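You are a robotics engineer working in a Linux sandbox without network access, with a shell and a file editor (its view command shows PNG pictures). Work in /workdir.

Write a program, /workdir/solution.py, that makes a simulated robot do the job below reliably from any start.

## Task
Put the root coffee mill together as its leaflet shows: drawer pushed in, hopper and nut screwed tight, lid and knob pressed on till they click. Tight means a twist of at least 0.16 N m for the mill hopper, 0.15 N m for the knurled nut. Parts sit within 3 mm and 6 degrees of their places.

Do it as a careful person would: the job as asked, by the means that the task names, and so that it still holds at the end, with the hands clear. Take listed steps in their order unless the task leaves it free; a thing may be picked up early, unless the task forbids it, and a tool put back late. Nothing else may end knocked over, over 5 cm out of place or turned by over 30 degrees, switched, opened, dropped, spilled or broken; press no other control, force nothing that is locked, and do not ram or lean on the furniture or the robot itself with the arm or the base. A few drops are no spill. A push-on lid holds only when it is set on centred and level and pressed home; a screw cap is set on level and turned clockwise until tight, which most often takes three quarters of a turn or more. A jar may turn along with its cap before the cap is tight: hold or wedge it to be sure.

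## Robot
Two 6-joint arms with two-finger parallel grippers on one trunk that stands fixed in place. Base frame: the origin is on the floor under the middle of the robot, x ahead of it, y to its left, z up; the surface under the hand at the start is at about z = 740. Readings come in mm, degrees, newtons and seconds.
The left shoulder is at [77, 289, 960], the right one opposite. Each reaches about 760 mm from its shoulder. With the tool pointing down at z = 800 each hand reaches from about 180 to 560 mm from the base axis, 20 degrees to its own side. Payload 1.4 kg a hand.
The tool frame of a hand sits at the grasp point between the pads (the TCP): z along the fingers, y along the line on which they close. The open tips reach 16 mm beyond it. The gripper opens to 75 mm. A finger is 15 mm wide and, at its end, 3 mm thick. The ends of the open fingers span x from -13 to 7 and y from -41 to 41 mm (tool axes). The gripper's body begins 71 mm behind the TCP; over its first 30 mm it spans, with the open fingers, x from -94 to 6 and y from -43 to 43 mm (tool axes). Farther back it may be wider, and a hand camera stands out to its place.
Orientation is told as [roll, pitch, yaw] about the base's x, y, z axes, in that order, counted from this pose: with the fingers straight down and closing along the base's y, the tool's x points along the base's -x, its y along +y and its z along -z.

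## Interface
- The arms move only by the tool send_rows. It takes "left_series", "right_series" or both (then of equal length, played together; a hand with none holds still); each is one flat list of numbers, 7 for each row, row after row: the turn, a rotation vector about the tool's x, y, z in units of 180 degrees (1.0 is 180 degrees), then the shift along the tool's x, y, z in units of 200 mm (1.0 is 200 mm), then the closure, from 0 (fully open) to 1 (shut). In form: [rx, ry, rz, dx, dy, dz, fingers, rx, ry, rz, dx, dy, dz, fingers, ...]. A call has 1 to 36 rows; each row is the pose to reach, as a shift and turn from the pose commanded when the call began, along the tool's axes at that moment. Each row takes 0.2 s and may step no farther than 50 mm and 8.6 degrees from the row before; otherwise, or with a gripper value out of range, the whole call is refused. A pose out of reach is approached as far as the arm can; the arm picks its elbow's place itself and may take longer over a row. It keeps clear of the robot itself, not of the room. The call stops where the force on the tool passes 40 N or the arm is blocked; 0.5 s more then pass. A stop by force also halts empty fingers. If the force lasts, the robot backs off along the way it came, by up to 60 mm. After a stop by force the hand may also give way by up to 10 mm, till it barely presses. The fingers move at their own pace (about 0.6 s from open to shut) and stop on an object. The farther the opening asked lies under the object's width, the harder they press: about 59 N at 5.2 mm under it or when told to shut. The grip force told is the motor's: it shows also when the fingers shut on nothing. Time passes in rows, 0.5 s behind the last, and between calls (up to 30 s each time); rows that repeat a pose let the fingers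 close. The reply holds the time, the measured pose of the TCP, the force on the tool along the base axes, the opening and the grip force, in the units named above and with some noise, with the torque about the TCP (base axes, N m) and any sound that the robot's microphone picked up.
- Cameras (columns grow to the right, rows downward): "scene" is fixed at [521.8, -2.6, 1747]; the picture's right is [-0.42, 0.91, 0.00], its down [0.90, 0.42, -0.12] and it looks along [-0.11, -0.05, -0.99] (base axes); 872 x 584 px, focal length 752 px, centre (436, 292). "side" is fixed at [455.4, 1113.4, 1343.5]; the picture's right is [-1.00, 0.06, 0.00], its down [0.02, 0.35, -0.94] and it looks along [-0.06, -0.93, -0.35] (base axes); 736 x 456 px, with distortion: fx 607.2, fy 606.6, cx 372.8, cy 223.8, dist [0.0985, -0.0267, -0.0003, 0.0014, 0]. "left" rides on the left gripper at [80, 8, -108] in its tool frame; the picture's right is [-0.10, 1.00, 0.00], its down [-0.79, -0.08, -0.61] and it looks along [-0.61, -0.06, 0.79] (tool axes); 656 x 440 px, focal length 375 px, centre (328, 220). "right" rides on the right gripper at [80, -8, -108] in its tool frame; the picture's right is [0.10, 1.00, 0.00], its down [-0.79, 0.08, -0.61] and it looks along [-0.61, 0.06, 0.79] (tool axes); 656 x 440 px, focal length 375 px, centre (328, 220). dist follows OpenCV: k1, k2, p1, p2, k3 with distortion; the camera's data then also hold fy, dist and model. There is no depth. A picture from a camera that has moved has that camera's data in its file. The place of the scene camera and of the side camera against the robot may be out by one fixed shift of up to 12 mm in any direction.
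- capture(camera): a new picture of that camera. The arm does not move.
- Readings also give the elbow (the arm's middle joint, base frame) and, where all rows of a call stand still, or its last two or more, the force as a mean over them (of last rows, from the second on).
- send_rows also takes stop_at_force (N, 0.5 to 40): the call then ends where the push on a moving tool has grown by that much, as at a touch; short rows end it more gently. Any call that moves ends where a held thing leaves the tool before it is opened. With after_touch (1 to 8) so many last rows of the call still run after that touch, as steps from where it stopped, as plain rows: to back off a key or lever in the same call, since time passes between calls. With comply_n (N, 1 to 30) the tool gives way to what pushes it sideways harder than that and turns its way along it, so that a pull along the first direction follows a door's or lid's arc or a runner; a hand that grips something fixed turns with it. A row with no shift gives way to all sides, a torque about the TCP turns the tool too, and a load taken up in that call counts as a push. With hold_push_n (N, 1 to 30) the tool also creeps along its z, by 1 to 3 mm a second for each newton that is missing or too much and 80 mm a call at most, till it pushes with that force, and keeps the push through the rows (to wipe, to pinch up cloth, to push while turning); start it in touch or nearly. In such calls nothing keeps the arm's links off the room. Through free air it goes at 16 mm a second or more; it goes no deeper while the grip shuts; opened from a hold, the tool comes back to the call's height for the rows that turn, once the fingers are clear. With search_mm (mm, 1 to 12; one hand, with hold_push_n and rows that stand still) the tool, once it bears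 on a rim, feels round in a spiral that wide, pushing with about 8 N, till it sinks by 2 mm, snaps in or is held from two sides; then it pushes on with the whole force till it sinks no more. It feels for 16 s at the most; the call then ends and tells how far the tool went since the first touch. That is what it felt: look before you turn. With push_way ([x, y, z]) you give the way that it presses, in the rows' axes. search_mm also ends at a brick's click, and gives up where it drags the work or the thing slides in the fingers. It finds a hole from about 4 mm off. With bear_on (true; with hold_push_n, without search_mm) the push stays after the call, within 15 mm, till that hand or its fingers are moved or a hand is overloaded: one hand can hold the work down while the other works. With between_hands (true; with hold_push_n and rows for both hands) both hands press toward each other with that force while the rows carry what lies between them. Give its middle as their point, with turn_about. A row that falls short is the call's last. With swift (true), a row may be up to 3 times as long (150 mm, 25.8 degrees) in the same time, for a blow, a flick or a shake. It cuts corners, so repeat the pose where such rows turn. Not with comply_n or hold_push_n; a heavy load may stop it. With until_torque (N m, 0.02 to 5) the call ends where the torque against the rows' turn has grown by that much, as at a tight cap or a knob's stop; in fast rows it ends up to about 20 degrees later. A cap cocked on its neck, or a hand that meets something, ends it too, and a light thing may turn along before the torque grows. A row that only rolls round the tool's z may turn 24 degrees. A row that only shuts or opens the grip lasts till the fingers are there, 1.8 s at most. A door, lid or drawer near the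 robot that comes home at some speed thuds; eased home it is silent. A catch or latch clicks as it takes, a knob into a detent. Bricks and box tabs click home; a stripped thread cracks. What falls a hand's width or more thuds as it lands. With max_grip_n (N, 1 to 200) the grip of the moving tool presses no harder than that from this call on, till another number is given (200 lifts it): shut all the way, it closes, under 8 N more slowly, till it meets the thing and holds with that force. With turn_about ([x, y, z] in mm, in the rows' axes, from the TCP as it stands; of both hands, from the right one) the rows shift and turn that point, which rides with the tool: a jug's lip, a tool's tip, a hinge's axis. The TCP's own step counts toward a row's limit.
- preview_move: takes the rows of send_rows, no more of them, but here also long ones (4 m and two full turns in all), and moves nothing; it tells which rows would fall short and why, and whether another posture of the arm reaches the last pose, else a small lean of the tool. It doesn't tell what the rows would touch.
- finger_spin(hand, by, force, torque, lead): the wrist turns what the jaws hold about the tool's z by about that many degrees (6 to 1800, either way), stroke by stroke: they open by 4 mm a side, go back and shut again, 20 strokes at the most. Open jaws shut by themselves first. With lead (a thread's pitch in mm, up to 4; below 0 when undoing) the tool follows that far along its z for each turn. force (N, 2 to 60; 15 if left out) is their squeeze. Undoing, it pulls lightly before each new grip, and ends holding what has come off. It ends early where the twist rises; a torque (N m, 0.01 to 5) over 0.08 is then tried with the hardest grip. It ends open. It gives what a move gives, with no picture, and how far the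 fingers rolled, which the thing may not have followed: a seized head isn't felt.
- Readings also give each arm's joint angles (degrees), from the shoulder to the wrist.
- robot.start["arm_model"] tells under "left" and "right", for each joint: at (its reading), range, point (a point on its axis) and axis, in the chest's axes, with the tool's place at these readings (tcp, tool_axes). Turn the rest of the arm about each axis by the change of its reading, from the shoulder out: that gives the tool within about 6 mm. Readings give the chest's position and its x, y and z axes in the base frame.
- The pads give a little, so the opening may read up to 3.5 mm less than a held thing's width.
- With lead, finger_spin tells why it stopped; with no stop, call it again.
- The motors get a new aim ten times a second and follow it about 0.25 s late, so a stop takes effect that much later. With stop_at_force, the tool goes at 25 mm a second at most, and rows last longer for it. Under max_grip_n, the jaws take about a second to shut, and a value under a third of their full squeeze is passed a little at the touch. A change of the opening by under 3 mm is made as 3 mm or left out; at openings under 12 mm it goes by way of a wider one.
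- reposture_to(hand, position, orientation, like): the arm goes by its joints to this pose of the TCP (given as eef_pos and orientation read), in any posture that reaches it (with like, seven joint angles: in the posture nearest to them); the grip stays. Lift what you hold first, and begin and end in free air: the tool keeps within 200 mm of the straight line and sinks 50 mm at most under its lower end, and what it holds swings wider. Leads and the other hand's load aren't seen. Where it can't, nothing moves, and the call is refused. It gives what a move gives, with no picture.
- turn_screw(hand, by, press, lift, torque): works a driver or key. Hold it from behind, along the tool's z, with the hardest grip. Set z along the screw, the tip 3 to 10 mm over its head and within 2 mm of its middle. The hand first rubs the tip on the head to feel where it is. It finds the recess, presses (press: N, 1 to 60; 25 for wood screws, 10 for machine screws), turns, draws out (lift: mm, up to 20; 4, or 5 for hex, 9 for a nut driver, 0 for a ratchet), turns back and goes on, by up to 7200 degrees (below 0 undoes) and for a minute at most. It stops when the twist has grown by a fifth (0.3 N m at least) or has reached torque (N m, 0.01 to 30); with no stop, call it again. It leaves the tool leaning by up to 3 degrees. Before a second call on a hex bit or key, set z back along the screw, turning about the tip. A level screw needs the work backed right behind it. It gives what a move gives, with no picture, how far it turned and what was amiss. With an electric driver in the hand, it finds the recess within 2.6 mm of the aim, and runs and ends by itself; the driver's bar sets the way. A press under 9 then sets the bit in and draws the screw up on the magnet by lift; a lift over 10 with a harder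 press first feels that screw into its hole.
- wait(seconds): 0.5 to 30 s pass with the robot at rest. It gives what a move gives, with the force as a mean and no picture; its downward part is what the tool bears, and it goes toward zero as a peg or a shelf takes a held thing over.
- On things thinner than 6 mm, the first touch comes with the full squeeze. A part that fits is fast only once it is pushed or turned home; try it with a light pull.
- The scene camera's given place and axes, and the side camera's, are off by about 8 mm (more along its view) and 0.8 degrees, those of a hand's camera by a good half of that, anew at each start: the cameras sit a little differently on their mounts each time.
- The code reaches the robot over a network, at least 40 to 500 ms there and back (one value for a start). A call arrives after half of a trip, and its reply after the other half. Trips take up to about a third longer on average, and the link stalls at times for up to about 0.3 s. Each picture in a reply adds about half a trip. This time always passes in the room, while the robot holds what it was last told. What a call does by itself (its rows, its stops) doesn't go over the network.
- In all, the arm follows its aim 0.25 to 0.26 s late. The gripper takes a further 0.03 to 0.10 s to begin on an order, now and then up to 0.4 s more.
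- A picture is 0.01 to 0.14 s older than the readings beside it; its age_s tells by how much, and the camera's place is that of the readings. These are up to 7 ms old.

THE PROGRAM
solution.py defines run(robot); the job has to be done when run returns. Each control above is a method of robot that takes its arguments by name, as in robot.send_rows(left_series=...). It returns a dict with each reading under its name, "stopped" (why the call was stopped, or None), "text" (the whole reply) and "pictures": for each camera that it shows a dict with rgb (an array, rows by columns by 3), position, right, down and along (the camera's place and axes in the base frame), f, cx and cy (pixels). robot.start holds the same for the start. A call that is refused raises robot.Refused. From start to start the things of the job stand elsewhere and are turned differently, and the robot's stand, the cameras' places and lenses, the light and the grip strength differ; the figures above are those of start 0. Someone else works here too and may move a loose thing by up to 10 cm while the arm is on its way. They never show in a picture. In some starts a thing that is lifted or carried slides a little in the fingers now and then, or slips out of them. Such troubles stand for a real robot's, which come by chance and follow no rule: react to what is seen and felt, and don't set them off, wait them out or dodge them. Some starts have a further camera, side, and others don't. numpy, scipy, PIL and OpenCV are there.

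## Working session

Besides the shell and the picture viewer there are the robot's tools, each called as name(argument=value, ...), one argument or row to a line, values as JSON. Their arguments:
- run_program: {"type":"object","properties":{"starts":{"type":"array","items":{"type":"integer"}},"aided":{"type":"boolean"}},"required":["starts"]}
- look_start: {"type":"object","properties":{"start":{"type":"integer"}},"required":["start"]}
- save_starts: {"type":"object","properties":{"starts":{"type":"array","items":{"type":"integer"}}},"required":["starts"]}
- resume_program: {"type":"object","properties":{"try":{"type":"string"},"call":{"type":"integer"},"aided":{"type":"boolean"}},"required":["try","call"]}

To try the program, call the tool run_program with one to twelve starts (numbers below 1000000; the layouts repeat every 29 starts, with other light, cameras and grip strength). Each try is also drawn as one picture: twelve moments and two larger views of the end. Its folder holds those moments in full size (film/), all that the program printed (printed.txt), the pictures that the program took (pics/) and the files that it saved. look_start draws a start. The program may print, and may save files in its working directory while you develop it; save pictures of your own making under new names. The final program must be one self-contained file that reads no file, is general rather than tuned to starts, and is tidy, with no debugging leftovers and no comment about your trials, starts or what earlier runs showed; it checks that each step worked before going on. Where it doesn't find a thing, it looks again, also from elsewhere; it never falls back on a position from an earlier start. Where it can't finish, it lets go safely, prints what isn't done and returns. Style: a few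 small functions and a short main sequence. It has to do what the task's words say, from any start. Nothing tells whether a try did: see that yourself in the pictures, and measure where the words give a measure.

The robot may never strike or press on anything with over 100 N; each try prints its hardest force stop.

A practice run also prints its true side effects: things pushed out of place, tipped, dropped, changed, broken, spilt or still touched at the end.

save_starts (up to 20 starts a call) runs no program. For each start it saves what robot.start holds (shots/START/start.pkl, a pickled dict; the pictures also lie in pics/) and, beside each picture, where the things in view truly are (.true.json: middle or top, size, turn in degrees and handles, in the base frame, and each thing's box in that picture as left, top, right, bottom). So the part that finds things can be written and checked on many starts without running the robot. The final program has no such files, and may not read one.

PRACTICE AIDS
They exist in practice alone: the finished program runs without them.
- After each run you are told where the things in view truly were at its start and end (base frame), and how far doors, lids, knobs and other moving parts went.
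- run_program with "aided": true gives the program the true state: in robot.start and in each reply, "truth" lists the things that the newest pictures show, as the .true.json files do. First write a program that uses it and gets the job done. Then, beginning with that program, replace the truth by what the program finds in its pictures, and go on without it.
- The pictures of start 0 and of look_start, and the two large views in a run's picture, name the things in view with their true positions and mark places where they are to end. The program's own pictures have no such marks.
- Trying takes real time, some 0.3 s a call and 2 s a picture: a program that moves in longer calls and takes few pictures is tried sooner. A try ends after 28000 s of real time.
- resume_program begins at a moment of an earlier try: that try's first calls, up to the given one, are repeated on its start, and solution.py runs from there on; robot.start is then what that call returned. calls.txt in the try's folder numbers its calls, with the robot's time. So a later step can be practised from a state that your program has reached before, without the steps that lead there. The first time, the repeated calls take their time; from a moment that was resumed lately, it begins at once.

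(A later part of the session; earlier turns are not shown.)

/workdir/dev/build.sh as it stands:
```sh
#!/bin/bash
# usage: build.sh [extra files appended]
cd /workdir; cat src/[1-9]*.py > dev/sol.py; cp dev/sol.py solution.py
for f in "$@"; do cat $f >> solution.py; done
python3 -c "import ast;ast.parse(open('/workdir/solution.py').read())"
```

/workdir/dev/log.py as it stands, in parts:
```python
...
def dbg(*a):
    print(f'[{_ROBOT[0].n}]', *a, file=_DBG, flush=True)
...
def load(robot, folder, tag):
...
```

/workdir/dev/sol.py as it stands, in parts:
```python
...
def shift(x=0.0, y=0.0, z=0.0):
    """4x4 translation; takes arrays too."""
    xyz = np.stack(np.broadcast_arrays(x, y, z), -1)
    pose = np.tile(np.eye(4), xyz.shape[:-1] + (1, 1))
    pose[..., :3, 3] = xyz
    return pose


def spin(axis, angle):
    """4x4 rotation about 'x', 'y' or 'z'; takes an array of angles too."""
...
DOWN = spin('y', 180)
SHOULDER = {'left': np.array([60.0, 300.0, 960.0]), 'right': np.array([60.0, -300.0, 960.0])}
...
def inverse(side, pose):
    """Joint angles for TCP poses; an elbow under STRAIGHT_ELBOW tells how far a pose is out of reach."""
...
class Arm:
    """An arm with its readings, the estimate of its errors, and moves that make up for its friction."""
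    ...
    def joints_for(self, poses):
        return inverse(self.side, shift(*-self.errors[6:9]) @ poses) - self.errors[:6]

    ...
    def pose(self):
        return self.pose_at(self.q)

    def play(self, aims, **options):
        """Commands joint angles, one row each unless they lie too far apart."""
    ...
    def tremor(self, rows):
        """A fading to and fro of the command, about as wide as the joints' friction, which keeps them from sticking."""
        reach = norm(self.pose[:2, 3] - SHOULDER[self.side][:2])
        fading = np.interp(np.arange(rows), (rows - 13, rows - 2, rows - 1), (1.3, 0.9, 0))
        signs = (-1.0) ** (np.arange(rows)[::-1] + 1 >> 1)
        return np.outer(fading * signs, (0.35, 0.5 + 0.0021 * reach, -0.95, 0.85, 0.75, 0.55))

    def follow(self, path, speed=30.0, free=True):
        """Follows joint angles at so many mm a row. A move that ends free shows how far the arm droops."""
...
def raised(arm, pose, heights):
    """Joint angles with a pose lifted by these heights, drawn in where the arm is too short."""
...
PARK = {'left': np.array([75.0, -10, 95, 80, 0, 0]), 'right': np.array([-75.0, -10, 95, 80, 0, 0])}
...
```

View /workdir/runs/021_start29/film.png

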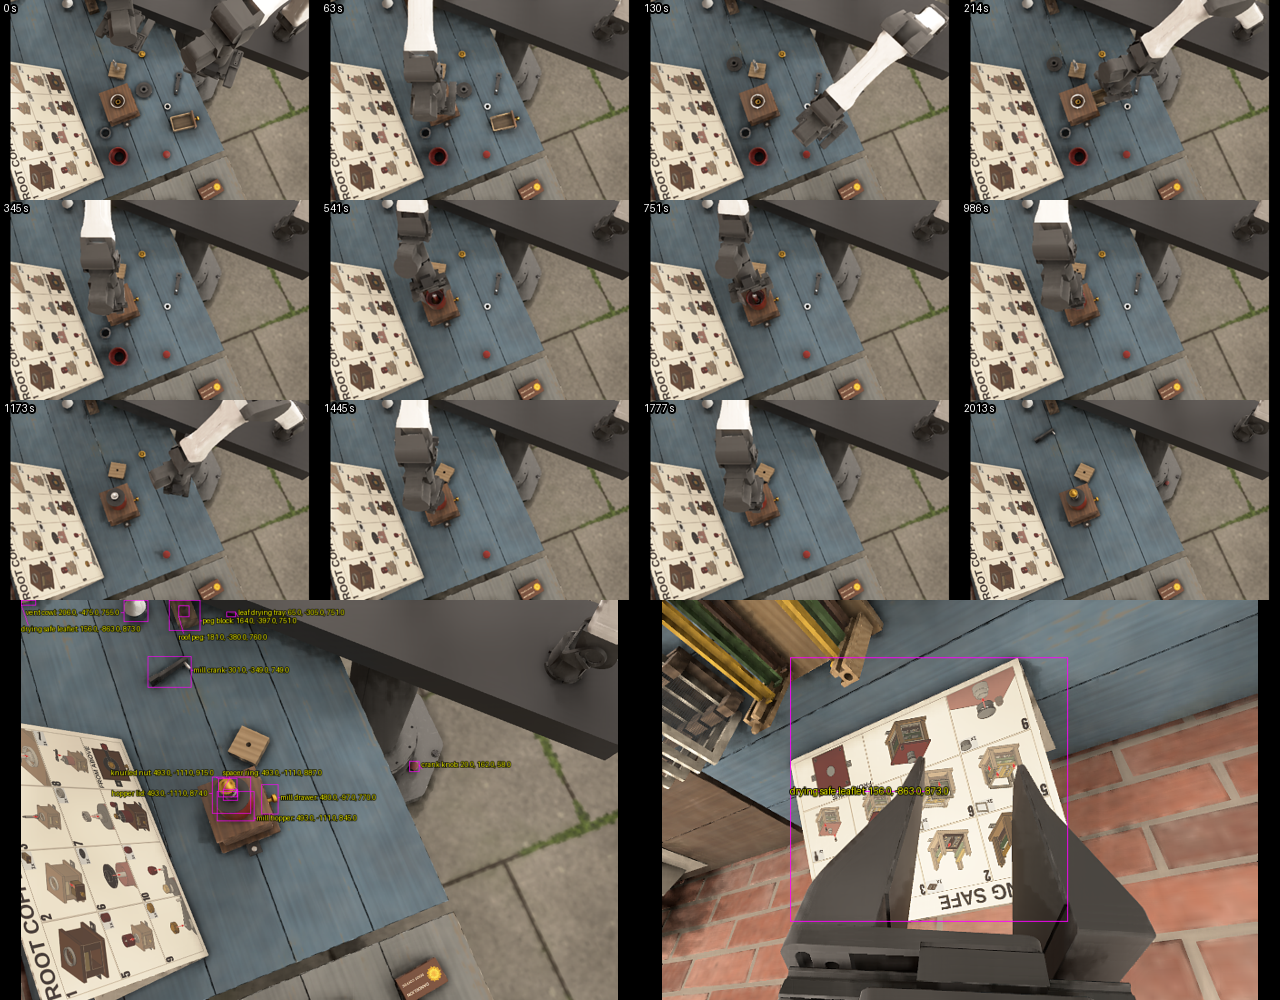

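```bash
cd /workdir; grep -v " fit \| follow \|TQ" runs/021_start29/dbg.txt | cut -c1-190 | head -230
```

```text
[17] CHECKPOINT init {'capture': 4, 'send_rows': 29} cpu 11 all 46
[17] CARRY lid right [0. 0.] 75 4.8 0 [ 396.4 -279.3  740. ]
[19] t=73 take
[28] t=94 put_down
[30] t=106 release
[33] CARRY drawer left [30.  0.] 180 3.3 0 [474.4 -85.4 753. ]
[38] t=133 take
[45] send_rows {} {'stopped': 'stopped in row 7 (left hand): the held thing left the tool; the commanded pose is now the measured one', 'stopped in row 7 (left hand)': 'the held thing left t
[45] TROUBLE the left arm was stopped: stopped in row 7 (left hand): the held thing left the tool; the commanded pose is now the measured one
[47] t=155 survey
[50] CARRY drawer left [30.  0.] 180 3.3 0 [474.4 -85.4 753. ]
[53] t=180 take
[63] t=210 line_up
[75]    AT  [97.9 -0.9 12.6] [0.1 0. ] yaw 0.1 gap 57.2 F [ 1.9 -1.  -1.8] lag [-0.1 -0.1  0.2 -0.   0.   0. ]
[77]    AT  [83.  -0.9 13.4] [0.1 0.3] yaw 0.0 gap 57.2 F [ 1.  -0.1 -1.7] lag [-0.1  0.   0.  -0.2  0.2 -0. ]
[79]    AT  [48.6  0.  12.7] [ 0.2 -0.7] yaw 0.1 gap 57.2 F [ 3.  -2.5  0.1] lag [-0.   0.1  0.2 -0.1  0.1 -0.1]
[79] t=255 release
[82] [[ 1.3  1.9 10.7]
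 [ 2.3  1.4  inf]]
[86] tip [53.4 -0.1 25.5] [-0.3  0.5 -0.5] [-0.1 -0.1 -0.3 -0.7  0.1 -0. ]
[88] 3 tip [52.8  0.1 26.2] [-3.3  3.4 -1.2] [-0.1 -0.5 -1.1 -4.2  0.1 -0. ]
[89] 6 tip [52.1 -0.2 26.8] [-4.8  4.  -0.6] [-0.2 -0.9 -1.8 -7.7  0.   0.1]
[90] 10 tip [50.8  0.3 28. ] [-8.5  8.  -0.6] [ -0.3  -1.4  -2.8 -12.2  -0.1   0.2]
[93] [22.4 -0.2 11.6]
[93] CHECKPOINT drawer {'capture': 17, 'send_rows': 182} cpu 32 all 232
[93] CARRY spindle right [15.  0.] 345 1.6 0 [ 508.4 -119.3  804.2]
[98] t=309 take
[107] t=336 line_up
[116]    AT  [-0.4  0.4 81.8] [ 0.2 -0. ] yaw -90.3 gap 10.6 F [ 1.9  1.2 -1.4] lag [ 0.1 -0.  -0.   0.  -0.1 -0.1]
[118]    AT  [-0.3 -0.3 64.3] [ 0.  -0.2] yaw -90.2 gap 10.6 F [1.3 0.7 0.5] lag [ 0.1  0.6  0.1 -0.4 -0.2 -0.2]
[118] t=377 release
[122] CHECKPOINT spindle {'capture': 22, 'send_rows': 253} cpu 55 all 332
[122] CARRY burr right [22.5  0. ] 15 4.9 0 [ 508.4 -119.3  822. ]
[124] t=395 take
[133]   (wide) 0.42 0.46 [ 2.5  1.3 -0.9  0.7 -1.4 -0. ]
[134] t=423 line_up
[138] t=435 line_up
[147]    AT  [ 0.3 -0.6 92.7] [-0.  -0.1] yaw -135.0 gap 36.5 F [-0.9  0.7 -0.7] lag [-0.   0.   0.1 -0.   0.  -0. ]
[149]    AT  [-0.3 -0.7 83.3] [ 0.  -0.1] yaw -135.1 gap 36.5 F [-0.8  0.1  2.2] lag [-0.1  0.4  0.1 -0.   0.1 -0. ]
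[149] t=464 release
[154] CHECKPOINT burr {'capture': 28, 'send_rows': 320} cpu 63 all 413
[154] CARRY hopper right [45.  0.] 45 4.7 0 [ 508.4 -119.3  820. ]
[156] t=484 take
[170] t=524 line_up
[174] t=536 line_up
[178]    AT  [-0.8 -0.2 93.3] [-0.1 -0. ] yaw -135.0 gap 57.0 F [-0.1  0.1 -2.2] lag [ 0.  -0.   0.   0.   0.   0.1]
[180]    AT  [ 0.1 -0.1 85.6] [ 0.1 -0.4] yaw -135.0 gap 57.0 F [2.1 0.6 0.8] lag [ 0.1  0.7  0.3 -0.9 -0.2 -0.1]
[180] CHECKPOINT hopper_on {'capture': 35, 'send_rows': 385} cpu 70 all 491
[190] CAP [ 0.1  0.1 85.2]
[191] send_rows {'max_grip_n': 20} {}
[201] CAP [-0.   0.1 84.3]
[202] send_rows {'max_grip_n': 20} {}
[212] CAP [ 0.1 -0.  83.7]
[213] send_rows {'max_grip_n': 20} {}
[223] CAP [-0.1  0.  83.1]
[224] send_rows {'max_grip_n': 20} {}
[234] CAP [ 0.   0.  82.7]
[235] send_rows {'max_grip_n': 20} {}
[245] CAP [ 0.   0.  82.5]
[246] send_rows {'max_grip_n': 20} {}
[256] CAP [-0.1  0.  81.9]
[257] send_rows {'max_grip_n': 20} {}
[267] CAP [ 0.1 -0.  81.4]
[268] send_rows {'max_grip_n': 20} {}
[278] CAP [-0.1  0.1 81.7]
[279] send_rows {'max_grip_n': 20} {}
[289] CAP [ 0.   0.  82.7]
[290] send_rows {'max_grip_n': 20} {}
[300] CAP [-0.  -0.1 81.3]
[301] send_rows {'max_grip_n': 20} {}
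[311] CAP [-0.  -0.  81.5]
[312] send_rows {'max_grip_n': 20} {}
[322] CAP [ 0.   0.  82.2]
[323] send_rows {'max_grip_n': 20} {}
[333] CAP [-0.  -0.1 80.8]
[334] send_rows {'max_grip_n': 20} {}
[344] CAP [-0.   0.  80.8]
[345] send_rows {'max_grip_n': 20} {}
[355] CAP [-0.  -0.  80.3]
[356] send_rows {'max_grip_n': 20} {}
[363] CAP [-0.1 -0.1 79.6]
[364] send_rows {'max_grip_n': 200} {}
[366] CHECKPOINT hopper {'capture': 45, 'send_rows': 839} cpu 84 all 968
[366] CARRY lid right [15.  0.] 0 2.2 0 [ 508.4 -119.3  865. ]
[368] t=934 take
[380] t=969 line_up
[390]    AT  [ -0.7   0.6 136.3] [-0.1  0.2] yaw -105.2 gap 24.3 F [ 0.9  0.6 -0.9] lag [ 0.1 -0.2  0.3 -0.1  0.  -0.1]
[392]    AT  [ -0.1  -0.2 126.7] [ 0.1 -0.3] yaw -105.2 gap 24.3 F [2.1 1.4 0.4] lag [ 0.1  0.1  0.7 -0.7 -0.1 -0.2]
[392] CHECKPOINT lid_on {'capture': 51, 'send_rows': 906} cpu 91 all 1048
[393]    AT 4 [  0.3   0.5 125.9] [ 0.2 -0.1] yaw -105.2 gap 24.3 F [2.6 1.3 3.5] lag [ 0.2  1.4  1.4 -0.3 -0.2 -0.2]
[394]    AT 8 [  0.2   0.6 125.3] [ 0.2 -0.1] yaw -105.2 gap 24.3 F [-1.3  0.1  7.5] lag [ 0.2  2.6  2.1  0.1 -0.2 -0.2]
[395]    AT 12 [  0.6   1.  124.3] [0.1 0.1] yaw -105.1 gap 24.3 F [-3.5 -1.9  9.8] lag [ 0.1  3.8  2.8  0.5 -0.1 -0.1]
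[396]    AT 16 [  1.    1.  123.6] [0.2 0.2] yaw -105.2 gap 24.3 F [ 0.3  1.1 14.2] lag [ 0.1  5.1  3.5  0.9 -0.1 -0.2]
[397] send_rows {} {'heard': 'snap'}
[397]    AT 20 [  1.2   1.5 122. ] [0.3 0.3] yaw -105.1 gap 24.3 F [-3.4 -0.6 17. ] lag [ 0.1  6.3  4.1  1.4 -0.2 -0.1]
[398]    AT 24 [  1.3   1.9 121.5] [0.3 0.5] yaw -105.0 gap 24.3 F [-1.3 -1.6 22.2] lag [ 0.1  7.4  5.1  1.5 -0.3 -0. ]
[399]    AT 28 [  2.    3.5 119.4] [0.3 1. ] yaw -105.0 gap 24.3 F [-5.1 -2.  23.8] lag [ 0.1  8.5  5.7  1.5 -0.3 -0. ]
[401]    AT  [  0.1   0.1 125.3] [ 0.  -0.1] yaw -105.0 gap 24.3 F [-7.8 -3.1 -3.1] lag [ 0.1 -0.2  0.9 -0.9 -0.2  0. ]
[401] t=1016 release
[405] CHECKPOINT lid {'capture': 52, 'send_rows': 946} cpu 93 all 1091
[405] CARRY spacer right [15.  0.] 45 2.0 0 [ 508.4 -119.3  883. ]
[407] t=1032 take
[410] TROUBLE the spacer is not where it was
[412] t=1044 survey
[415] CARRY spacer right [15.  0.] 45 2.0 0 [ 508.4 -119.3  883. ]
[418] t=1069 take
[429] t=1100 line_up
[436]    AT  [  0.7  -0.2 155.4] [ 0.6 -0.5] yaw -149.8 gap 20.3 F [9.6 3.  2.7] lag [-0.1 -0.2  0.1 -0.  -0.1  0.1]
[438]    AT  [ -0.1  -0.1 143.8] [-0.  -0.1] yaw -149.9 gap 20.3 F [3.1 1.  1.9] lag [-0.1  0.6 -0.2 -0.   0.1  0. ]
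[438] t=1123 release
[442] CHECKPOINT spacer {'capture': 59, 'send_rows': 1023} cpu 103 all 1185
[442] CARRY crank left [0. 0.] 0 5.1 0 [300.4  -7.3 740. ]
[447] t=1159 take
[457] t=1186 put_down
[459] t=1198 release
[462] CARRY crank right [15.  0.] 180 2.3 0 [ 508.4 -119.3  893. ]
[467] t=1228 take
[476] t=1254 line_up
[479]   SLID 0.42 0.52 [-1.9 -2.7  2.6 -0.1  2.1  0.1]
[487]    AT  [  0.3   0.2 171.6] [-0.  0.] yaw 89.9 gap 19.4 F [7.7 3.6 1.3] lag [-0.   0.1 -0.2  0.1  0.  -0. ]
[489]    AT  [  0.4  -0.4 170.6] [0.4 1.4] yaw 89.9 gap 19.4 F [-8. -3.  2.] lag [ 0.1  1.9  1.3 -1.6 -0.1 -0.2]
[489] CHECKPOINT crank_on {'capture': 67, 'send_rows': 1151} cpu 120 all 1338
[490]    AT 3 [  1.3  -0.1 170.2] [0.3 1.3] yaw 90.0 gap 19.4 F [-3.2 -2.5  7. ] lag [ 0.   2.9  1.9 -1.1 -0.1 -0.2]
[492]    AT  [  0.3  -0.4 170.9] [0.5 1.5] yaw 89.9 gap 19.4 F [-5.  -1.5  4.3] lag [ 0.   1.9  1.3 -1.6 -0.1 -0.2]
[492] t=1298 release
[496] CHECKPOINT crank {'capture': 69, 'send_rows': 1174} cpu 122 all 1364
[496] CARRY nut right [15.  0.] 30 2.2 0 [ 508.4 -119.3  901. ]
[498] t=1314 take
[506]   (wide) 0.50 0.54 [ 1.7 -0.2 -1.2 -0.7  0.6  0. ]
[507] t=1339 line_up
[513]   (wide) 0.60 0.63 [ 1.5  0.3 -0.3  1.2 -1.  -0. ]
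[516]    AT  [ -0.3  -0.2 172.6] [ 0.1 -0.3] yaw -104.9 gap 23.8 F [ 0.9  0.9 -2.7] lag [ 0.   0.1 -0.2  0.1 -0.1  0.1]
[518]   (wide) 0.60 0.63 [ 1.5  0.3 -0.3  1.4 -1.2  0. ]
[518]    AT  [  0.2  -0.2 166.8] [ 0.2 -0.5] yaw -105.0 gap 23.8 F [6.  2.6 2. ] lag [-0.   0.3  0.7 -0.7 -0.1  0. ]
[518] CHECKPOINT nut_on {'capture': 74, 'send_rows': 1242} cpu 129 all 1445
[528] CAP [  0.1   0.  166.8]
[529] send_rows {'max_grip_n': 40} {}
[539] CAP [  0.1   0.  166.7]
[540] send_rows {'max_grip_n': 40} {}
[550] CAP [  0.  -0. 167.]
[551] send_rows {'max_grip_n': 40} {}
[561] CAP [ -0.1  -0.1 166.8]
[562] send_rows {'max_grip_n': 40} {}
[572] CAP [ -0.  -0. 167.]
[573] send_rows {'max_grip_n': 40} {}
[583] CAP [  0.  -0. 167.]
[584] send_rows {'max_grip_n': 40} {}
[594] CAP [  0.  -0. 167.]
[595] send_rows {'max_grip_n': 40} {}
[605] CAP [  0.  -0. 167.]
[606] send_rows {'max_grip_n': 40} {}
[616] CAP [ -0.   -0.  167.1]
[617] send_rows {'max_grip_n': 40} {}
[627] CAP [ -0.  -0. 167.]
[628] send_rows {'max_grip_n': 40} {}
[638] CAP [  0.1   0.  166.9]
[639] send_rows {'max_grip_n': 40} {}
[649] CAP [  0.  -0. 167.]
[650] send_rows {'max_grip_n': 40} {}
[660] CAP [  0.  -0. 167.]
[661] send_rows {'max_grip_n': 40} {}
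[671] CAP [  0.1  -0.  167. ]
[672] send_rows {'max_grip_n': 40} {}
[682] CAP [  0.   -0.  167.1]
[683] send_rows {'max_grip_n': 40} {}
[693] CAP [  0.  -0. 167.]
[694] send_rows {'max_grip_n': 40} {}
[704] CAP [  0.   -0.  166.9]
[705] send_rows {'max_grip_n': 40} {}
[715] CAP [  0.  -0. 167.]
[716] send_rows {'max_grip_n': 40} {}
[726] CAP [  0.  -0. 167.]
[727] send_rows {'max_grip_n': 40} {}
[737] CAP [  0.   -0.  167.1]
[738] send_rows {'max_grip_n': 40} {}
[748] CAP [  0.   -0.  167.2]
[749] send_rows {'max_grip_n': 40} {}
[759] CAP [  0.1  -0.  167. ]
[760] send_rows {'max_grip_n': 40} {}
[770] CAP [  0.1  -0.  167. ]
[771] send_rows {'max_grip_n': 40} {}
[781] CAP [ -0.   -0.1 167. ]
[782] send_rows {'max_grip_n': 40} {}
[783] send_rows {'max_grip_n': 200} {}
[785] CHECKPOINT nut {'capture': 87, 'send_rows': 1857} cpu 151 all 2095
[785] CARRY knob left [45.  0.] 345 4.5 0 [ 462.1 -165.6  900. ]
[790] t=1930 take
[800] t=1959 line_up
[801]   SLID 0.68 0.74 [-0.9  0.3  0.8 -1.8 -0.8  0. ]
[805]    AT  [ -0.3  65.8 182.3] [-0.  -0.2] yaw -164.9 gap 23.6 F [ 3.4 -4.2  1.4] lag [ 0.  -0.1  0.2 -0.1 -0.1  0. ]
[807]   (wide) 0.68 0.72 [ 0.5 -0.7 -0.  -2.1 -1.5 -0. ]
[807]    AT  [  0.9  66.  156.4] [0.1 0. ] yaw -165.4 gap 23.6 F [ 5.5 -5.7  1.2] lag [-0.   0.1 -0.4  0.2  0.1 -0.2]
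[807] CHECKPOINT knob_on {'capture': 93, 'send_rows': 1916} cpu 156 all 2165
[808]    AT 4 [  9.6  64.8 150.4] [0.9 2.1] yaw -165.4 gap 23.6 F [-0.6 -1.   1.5] lag [-0.1  1.6  0.7  1.2 -0.1 -0.3]
[809]    AT 8 [ 30.4  63.2 120.3] [2.9 7.8] yaw -165.3 gap 23.6 F [-1.8  2.3  1.9] lag [-0.1  1.4  0.8  0.7 -0.2 -0.3]
[810]    AT 12 [ 41.5  63.2 100.9] [ 4.  10.6] yaw -165.2 gap 23.6 F [0.1 1.1 1.9] lag [ 0.1  1.8  0.3  1.3 -0.5 -0.5]
[811]    AT 16 [55.4 61.8 80.9] [ 4.9 14.1] yaw -164.9 gap 23.6 F [-0.2  0.1  1.9] lag [-0.1  1.9  0.3  1.1 -0.5 -0.3]
[812]    AT 20 [65.  62.6 64.6] [ 5.6 16.4] yaw -164.8 gap 23.6 F [-0.8 -0.2  3.1] lag [ 0.1  2.1 -0.   1.  -0.4 -0.3]
[813]    AT 24 [72.1 62.1 47.7] [ 6.4 18.4] yaw -164.6 gap 23.6 F [-0.6 -0.2  2.9] lag [ 0.1  1.8  0.4  1.  -0.6 -0.4]
[814]    AT 28 [81.8 61.7 31.9] [ 7.1 20.5] yaw -164.2 gap 23.6 F [ 0.4 -0.3  2.1] lag [ 0.1  1.9  0.1  0.9 -0.7 -0.3]
[816]   SLID 0.65 0.71 [ 0.5 -0.8 -0.1 -1.9 -1.2  0. ]
[816]    AT  [  6.5  67.8 141.7] [-0.9  0.4] yaw -165.3 gap 23.6 F [ 1.7 -2.8 -1.3] lag [-0.1 -0.7 -1.2 -0.2  0.6  0.3]
[816] t=1992 release
[818] send_rows {} {'heard': 'thud'}
[819] send_rows {} {'heard': 'thud'}
[820] CHECKPOINT knob {'capture': 95, 'send_rows': 1947} cpu 158 all 2199
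```

View /workdir/start0/pics/000_scene.png

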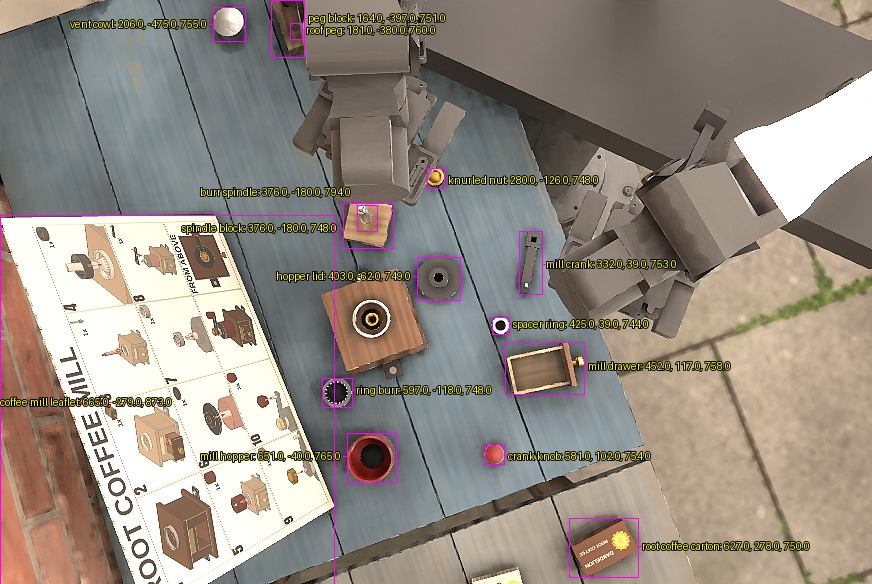

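```bash
cd /workdir; ls shots/0 shots/0/pics pics | head -40; cat shots/0/pics/*scene*.true.json | python3 -c "
import sys,json
d=json.load(sys.stdin)
for t in (d if isinstance(d,list) else d.get('things',d)): print(t)
" | cut -c1-400 | head -30; ls /tmp/*.png
```

```text
pics:

shots/0:
bench.pkl
mill.pkl
pics
start.pkl

shots/0/pics:
000_left.json
000_left.png
000_left.true.json
000_right.json
000_right.png
000_right.true.json
000_scene.json
000_scene.png
000_scene.true.json
000_side.json
000_side.png
000_side.true.json
{'name': 'mill drawer', 'centre': [452.0, 117.0, 758.0], 'size': [58.0, 98.0, 36.0], 'yaw': -143.0, 'tilt': 0, 'foot_top_z': [740.0, 776.0], 'box': [505, 342, 584, 394]}
{'name': 'burr spindle', 'centre': [376.0, -180.0, 794.0], 'size': [25.0, 25.0, 103.0], 'yaw': -166.0, 'tilt': 0, 'foot_top_z': [742.0, 845.0], 'box': [357, 205, 377, 231]}
{'name': 'ring burr', 'centre': [597.0, -118.0, 748.0], 'size': [38.0, 38.0, 16.0], 'yaw': 80.0, 'tilt': 0, 'foot_top_z': [740.0, 756.0], 'box': [322, 378, 352, 407]}
{'name': 'spacer ring', 'centre': [425.0, 39.0, 744.0], 'size': [22.0, 22.0, 9.0], 'yaw': -42.0, 'tilt': 0, 'foot_top_z': [740.0, 749.0], 'box': [492, 317, 509, 334]}
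{'name': 'mill crank', 'centre': [332.0, 39.0, 753.0], 'size': [84.0, 20.0, 26.0], 'yaw': 14.0, 'tilt': 0, 'foot_top_z': [740.0, 765.0], 'box': [519, 231, 542, 294]}
{'name': 'mill hopper', 'centre': [651.0, -40.0, 765.0], 'size': [58.0, 58.0, 50.0], 'yaw': -172.0, 'tilt': 0, 'foot_top_z': [740.0, 790.0], 'box': [347, 433, 396, 483]}
{'name': 'hopper lid', 'centre': [403.0, -62.0, 749.0], 'size': [58.0, 58.0, 18.0], 'yaw': -170.0, 'tilt': 0, 'foot_top_z': [740.0, 758.0], 'box': [417, 257, 460, 300]}
{'name': 'knurled nut', 'centre': [280.0, -126.0, 748.0], 'size': [25.0, 25.0, 17.0], 'yaw': 88.0, 'tilt': 0, 'foot_top_z': [740.0, 757.0], 'box': [427, 168, 444, 188]}
{'name': 'crank knob', 'centre': [581.0, 102.0, 754.0], 'size': [25.0, 25.0, 29.0], 'yaw': -159.0, 'tilt': 0, 'foot_top_z': [740.0, 769.0], 'box': [485, 444, 504, 464]}
{'name': 'spindle block', 'centre': [376.0, -180.0, 748.0], 'size': [56.0, 56.0, 17.0], 'yaw': -166.0, 'tilt': 0, 'foot_top_z': [740.0, 757.0], 'box': [343, 203, 393, 248]}
{'name': 'roof peg', 'centre': [181.0, -380.0, 760.0], 'size': [16.0, 16.0, 36.0], 'yaw': -135.0, 'tilt': 0, 'foot_top_z': [742.0, 778.0], 'box': [290, 23, 302, 39]}
{'name': 'peg block', 'centre': [164.0, -397.0, 751.0], 'size': [85.0, 40.0, 22.0], 'yaw': -135.0, 'tilt': 0, 'foot_top_z': [740.0, 762.0], 'box': [271, 0, 304, 57]}
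{'name': 'coffee mill leaflet', 'centre': [665.0, -279.0, 873.0], 'size': [420.0, 193.0, 265.0], 'yaw': -131.0, 'tilt': 0, 'foot_top_z': [740.0, 1005.0], 'box': [0, 215, 334, 584]}
{'name': 'vent cowl', 'centre': [206.0, -475.0, 755.0], 'size': [42.0, 42.0, 30.0], 'yaw': -135.0, 'tilt': 0, 'foot_top_z': [740.0, 770.0], 'box': [213, 7, 245, 41]}
{'name': 'root coffee carton', 'centre': [627.0, 278.0, 750.0], 'size': [75.0, 42.0, 20.0], 'yaw': -38.0, 'tilt': 0, 'foot_top_z': [740.0, 760.0], 'box': [569, 518, 638, 577]}
/tmp/a.png
/tmp/b.png
/tmp/l0.png
/tmp/l1.png
/tmp/l10.png
/tmp/l11.png
/tmp/l12.png
/tmp/l13.png
/tmp/l14.png
/tmp/l15.png
/tmp/l16.png
/tmp/l17.png
/tmp/l18.png
/tmp/l19.png
/tmp/l2.png
/tmp/l20.png
/tmp/l21.png
/tmp/l22.png
/tmp/l23.png
/tmp/l24.png
/tmp/l25.png
/tmp/l26.png
/tmp/l27.png
/tmp/l28.png
/tmp/l3.png
/tmp/l5.png
/tmp/l6.png
/tmp/l7.png
/tmp/l8.png
/tmp/l9.png
/tmp/scenes0.png
/tmp/scenes1.png
/tmp/scenes2.png
/tmp/scenes3.png
/tmp/scenes4.png
```

```bash
cd /workdir; grep "follow" runs/021_start3/dbg.txt | cut -c1-70 | awk '$4>8' | head -60 | paste - - ; python3 - <<'E'
import pickle,glob,numpy as np
np.set_printoptions(precision=1,suppress=True,linewidth=170)
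for r in ('021_start29','021_start3','021_start4'):
  for t in ('init','drawer','spindle','hopper_on','lid_on','crank_on'):
    try: d=pickle.load(open(f'runs/{r}/ck_{t}.pkl','rb'))
    except Exception as e: continue
    a=d['arms'][d['arm']]; print(r,t,a['side'],a['q'],a['droop'],a['errors'])
E
grep -c "left the tool" runs/*/dbg.txt | grep -v ":0"; grep -h -B3 "TROUBLE" runs/021_start[34]/dbg.txt | cut -c1-170
```

```text
[2]   follow l 56 miss [-0.6 -0.3 -0.6] 	[4]   follow r 82 miss [-0.9 -1.2 -0.4] 
[7]   follow l 116 miss [-0.7  1.  -7.8] 	[9]   follow l 28 miss [ 2.6 -0.3  8.2] 
[12]   follow l 117 miss [-2.9  0.4  2.7] 	[14]   follow r 92 miss [ 1.   1.4 -4.2] 
[16]   follow r 25 miss [-0.6 -0.3  1.2] 	[19]   follow r 92 miss [-0.9  0.9  3.3] 
[21]   follow l 97 miss [-0.3 -0.7 -3.5] 	[24]   follow l 20 miss [-2.1  0.1 -1.4] 
[34]   follow l 31 miss [-2.7  0.2 -4. ] 	[40]   follow l 128 miss [-2.6 -0.1  4. ] 
[42]   follow r 109 miss [-1.3 -1.6 -4.3] 	[54]   follow r 47 miss [-1.6  0.1 -1.2] 
[59]   follow r 40 miss [ 0.1 -1.3  0.9] 	[62]   follow r 53 miss [-1.   0.7 -1.4] 
[72]   follow r 64 miss [-2.8 -0.5 -2.9] 	[93]   follow r 103 miss [-1.2  0.1  2.6] 
[96]   follow l 117 miss [-2.3  1.2 -7.2] 	[98]   follow l 16 miss [-5.4  0.  -6.8] contact
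[104]   follow l 12 miss [-0.  -1.1 -2.7] 	[107]   follow l 117 miss [-1.7 -0.   3.8] 
[109]   follow r 72 miss [-2.6 -0.2 -6.1] 	[112]   follow r 19 miss [-0.   0.4 -2. ] 
[119]   follow r 35 miss [-1.2 -0.3 -1.2] 	[131]   follow r 9 miss [ 0.7 -0.1 -0.6] 
[133]   follow r 37 miss [3.2 1.6 3.3] 	[136]   follow r 28 miss [-1.3 -0.  -0.8] 
[145]   follow r 70 miss [-1.6 -0.2 -4.9] 	[149]   follow r 21 miss [ 2.  -0.7  4.9] 
[165]   follow r 14 miss [ 0.9 -0.   4.1] 	[166]   follow r 19 miss [-1.5 -1.7 -7.9] 
[169]   follow r 28 miss [-2.1  0.9 -3.1] 	[177]   follow r 61 miss [-1.8 -2.6 -6. ] 
[181]   follow r 16 miss [-0.4 -0.7 -0.5] 	[195]   follow r 53 miss [6.1 2.4 6.2] 
[206]   follow r 52 miss [-0.6  0.7  0.2] 	[217]   follow r 53 miss [-1.3 -1.2 -2. ] 
[228]   follow r 54 miss [0.8 0.4 1.6] 	[239]   follow r 53 miss [-0.3 -0.1  0.2] 
[250]   follow r 53 miss [1.6 1.2 0.2] 	[261]   follow r 53 miss [-2.4 -1.2  0.5] 
[272]   follow r 54 miss [1.7 0.2 0.1] 	[283]   follow r 53 miss [-0.2 -0.   0.6] 
[294]   follow r 53 miss [-0.6  0.6 -0.8] 	[305]   follow r 53 miss [ 1.8 -0.5 -0.5] 
[316]   follow r 52 miss [-1.1 -0.3  0.6] 	[327]   follow r 53 miss [ 2.2 -0.2  1.2] 
[338]   follow r 53 miss [-3.1  1.2 -1.5] 	[349]   follow r 54 miss [ 1.2 -0.3  0.6] 
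[360]   follow r 53 miss [-0.9 -0.3 -0.6] 	[371]   follow r 53 miss [1.1 0.3 1.3] 
[381]   follow r 10 miss [-1.2 -1.  -1.7] 	[383]   follow r 32 miss [2.3 0.8 1.4] 
[386]   follow r 25 miss [-1.8 -1.1 -1.8] 	[393]   follow r 97 miss [-3.  -0.4 -8.1] 
[397]   follow r 19 miss [24.3 -0.1 20.5] 	[398]   follow r 120 miss [-30.1   1.1  -5.2] 
[399]   follow r 10 miss [-5.8 -0.6  1.6] contact	[403]   follow r 71 miss [-1.1 -0.4  0.7] 
021_start29 init right [24.3 51.6 53.7 69.9 -0.  -0.8] [-0.  -0.4 -0.6  0.3 -0.  -0. ] [-0.8  0.5 -0.5 -0.5 -0.   2.   9.1 -5.   2.1]
021_start29 drawer left [-41.5  41.1 109.9 -14.7  -5.    4.6] [-0.  -0.3 -0.2 -0.  -0.   0.2] [  0.1   0.2  -0.1  -1.3   2.4  -2.    3.5 -11.2   1.4]
021_start29 spindle right [24.  42.6 58.5 63.5  1.3 -8.8] [-0.   0.1 -1.1  0.4  0.4  0.2] [-0.6 -0.   0.8 -1.4  0.1  2.3 11.2 -7.3  2.8]
021_start29 hopper_on right [ 18.8  24.7 110.7   4.   18.4 -22.2] [ 0.  -0.6 -0.8 -0.6  0.7  0.3] [-0.6 -0.1  0.6 -1.2  0.2  2.5 10.7 -7.7  1.9]
021_start29 lid_on right [23.5 44.8 60.8 60.7  1.9 -8.7] [-0.1 -0.  -1.8  0.8  0.5  0.1] [-0.2 -0.2  0.6 -1.  -0.2  2.6 10.7 -8.   1.5]
021_start29 crank_on right [ 24.   40.7  61.5  60.9   4.7 -22.7] [-0.1 -0.2 -1.5  0.8  0.6  0.1] [-0.4 -0.5  0.9 -1.3  0.   2.6 10.5 -7.3  0.8]
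021_start3 init right [17.8 56.7 42.1 74.   2.2  1.5] [ 0.2 -0.3 -0.4  0.2 -0.1  0. ] [ 1.6 -0.5  1.8  1.4 -2.6 -0.3 15.1 -7.1 -0.4]
021_start3 drawer left [-42.9  48.6 101.5 -21.2  -1.5   1.5] [-0.1 -0.6  0.2 -0.4  0.   0.1] [ 0.9  0.3 -0.2 -0.5 -0.9  0.2 -6.4 -1.   1. ]
021_start3 spindle right [17.5 44.9 55.6 60.5  2.1  4.2] [ 0.1 -0.5 -0.8  0.3 -0.   0. ] [ 1.1  0.6 -1.2  4.  -3.2 -0.9 14.3 -0.2 -4.7]
021_start3 hopper_on right [ 11.4  25.1 108.9   2.4  25.5 -23.5] [ 0.2 -0.6 -0.5 -0.8  0.2  0.1] [ 1.1  0.7 -1.5  4.4 -3.2 -0.6 13.6 -0.6 -4.5]
021_start3 lid_on right [17.4 45.4 58.8 57.1  2.3  4.5] [ 0.1 -0.3 -0.7  0.3  0.  -0. ] [ 1.2  0.8 -1.8  4.4 -3.1 -0.9 14.1 -0.5 -4.3]
021_start3 crank_on right [ 17.3  44.2  54.7  62.   10.  -24. ] [ 0.  -0.2 -1.   0.6 -0.1  0.1] [ 1.1  1.  -2.1  4.6 -3.  -0.8 14.3 -0.8 -4.2]
021_start4 init right [40.6 56.3 50.5 42.1  2.8  0.7] [-0.  -0.4 -0.7  0.2  0.2 -0.1] [ 0.6  0.2  0.4  0.5 -2.3 -2.4 -8.7  8.6  0.8]
021_start4 drawer left [-33.4  31.5 136.4 -33.3  24.6 -21.7] [-0.1 -0.2 -0.3 -0.   0.2 -0. ] [ -0.1   0.3  -0.2  -1.    1.2  -0.5 -18.1   3.9   1.2]
021_start4 spindle right [40.8 48.6 55.2 26.7  4.8 -0.2] [ 0.  -0.  -0.8  0.3 -0.1  0. ] [ 1.3 -0.3  1.1  0.3 -2.7 -1.9 -3.1  4.2 -0.8]
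021_start4 hopper_on left [-24.   40.3  78.2  38.   17.5 -34.6] [-0.1 -0.7 -0.5 -0.3  0.3 -0. ] [ -0.4   0.    0.   -1.2   1.1  -0.5 -17.5   5.    0.5]
021_start4 lid_on left [-20.9  43.5  64.7  51.2   1.4  -5.2] [-0.1 -0.6 -0.1 -0.3  0.1 -0. ] [ -0.3  -0.1   0.3  -1.5   1.1  -0.6 -17.6   5.    0.7]
021_start4 crank_on left [ -11.7   51.8   49.4   77.1  -14.9 -102.3] [-0.2 -0.4 -0.3 -0.2 -0.6 -0.2] [ -0.3   0.2  -0.6  -0.9   1.7  -0.9 -17.5   5.    0.3]
runs/021_start29/dbg.txt:2
runs/021_start3/dbg.txt:1
[394]   fit lid s=0.65 n=306 d=[ 0.  -1.   0.1 -0.2 -0.1  0. ]
[395]   follow r 1 miss [ 2.  -1.5  5.1] 
[396]   follow r 1 miss [2.1 1.7 8. ] 
[396] TROUBLE the right hand is held up
--
[446]   follow r 29 miss [1.  0.  0.1] 
[447]   fit mill s=0.39 n=96 d=[-0.3  0.3  0.5  0.1 -0.1 -0.1]
[447]   fit spacer s=0.03 n=138 d=[-0.4 -0.4  0.  -0.   0.   0. ]
[447] TROUBLE the spacer is not where it was
--
[528]   fit nut s=0.50 n=79 d=[-0.2 -0.  -0.1 -0.3  0.2 -0. ]
[529]   follow r 1 miss [ 0.  -0.2  3.9] 
[530]   follow r 0 miss [-0.3  0.2 -4.8] 
[530] TROUBLE the right hand is held up
--
[64]   fit other s=0.55 n=480 d=[-0.4  0.4 -0.3  0.  -0.1 11.6]
[65]   follow r 9 miss [ 1.2 -1.   1.8] 
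[66]   follow r 0 miss [-1.9  0.8 -4.5] 
[66] TROUBLE the right hand is held up
--
[743]   follow l 58 miss [ 1.7 -0.2  1.4] 
[744]   fit mill s=0.40 n=819 d=[-0.9 -0.   1.1 -0.7  0.1 -0.1]
[744]   fit knob s=0.04 n=59 d=[-2.6 -1.  -0.2 -0.   0.   0. ]
[744] TROUBLE the knob is not where it was
```

```bash
cd /workdir; cat > /tmp/e3.py <<'E'
TRACE=[]
def run(robot):
    arms=[Arm(robot,s) for s in SHOULDER]; out=[]
    for arm in arms:
        arm.follow([raised(arm, arm.pose, [1070 - arm.pose[2, 3]])[0], PARK[arm.side]], speed=40)
    for arm in arms:
        sg=1 if arm.side=='left' else -1
        for reach,pitch in ((0,0),(330,20),(460,30)):
            T=shift(*SHOULDER[arm.side][:2],950)@spin('z',-sg*15)@shift(reach)@spin('y',-pitch)@DOWN
            q=arm.joints_for(T) if reach else PARK[arm.side]*(1,1,1,.9,1,1); arm.follow([q],speed=40); c=arm.command; lag=[]
            D=np.array([1.5,3.5,-3,3,3,3])
            for s in (1,-1,1,-1):
                arm.play(np.linspace(arm.command,c+s*D,8)[1:]); lag.append((arm.command-arm.q)*np.sign(D))
            lag=np.array(lag); f=(lag[2]-lag[1])/2; f2=(lag[2]-lag[3])/2
            dbg(arm.side,reach,'f',np.round(f*100).astype(int),np.round(f2*100).astype(int),'nominal',np.round(100*abs(arm.tremor(13)[0])/1.3).astype(int),'droop',np.round(50*(lag[2]+lag[3])*np.sign(D)).astype(int))
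        arm.follow([PARK[arm.side]],speed=40)
E
dev/build.sh /tmp/e3.py dev/log.py; cd dev; python3 -c "
from sol import *
np.set_printoptions(precision=0,suppress=True)
for z in (1075,950):
  for reach,pitch in ((300,10),(330,20),(450,25),(460,30),(580,50)):
    print(z,reach,inverse('left',shift(60,300,z)@shift(reach)@spin('y',-pitch)@DOWN))
"
```

```text
1075 300 [ 0. 11. 69. 90.  0.  0.]
1075 330 [ 0.  8. 74. 78.  0.  0.]
1075 450 [ 0. 37. 33. 85.  0.  0.]
1075 460 [ 0. 31. 45. 74.  0.  0.]
1075 580 [ 0. 42. 37. 51.  0.  0.]
950 300 [  0.   7. 103.  60.   0.   0.]
950 330 [  0.   4. 107.  49.   0.   0.]
950 450 [ 0. 26. 80. 49.  0.  0.]
950 460 [ 0. 24. 85. 41.  0.  0.]
950 580 [ 0. 36. 76. 18.  0.  0.]
```

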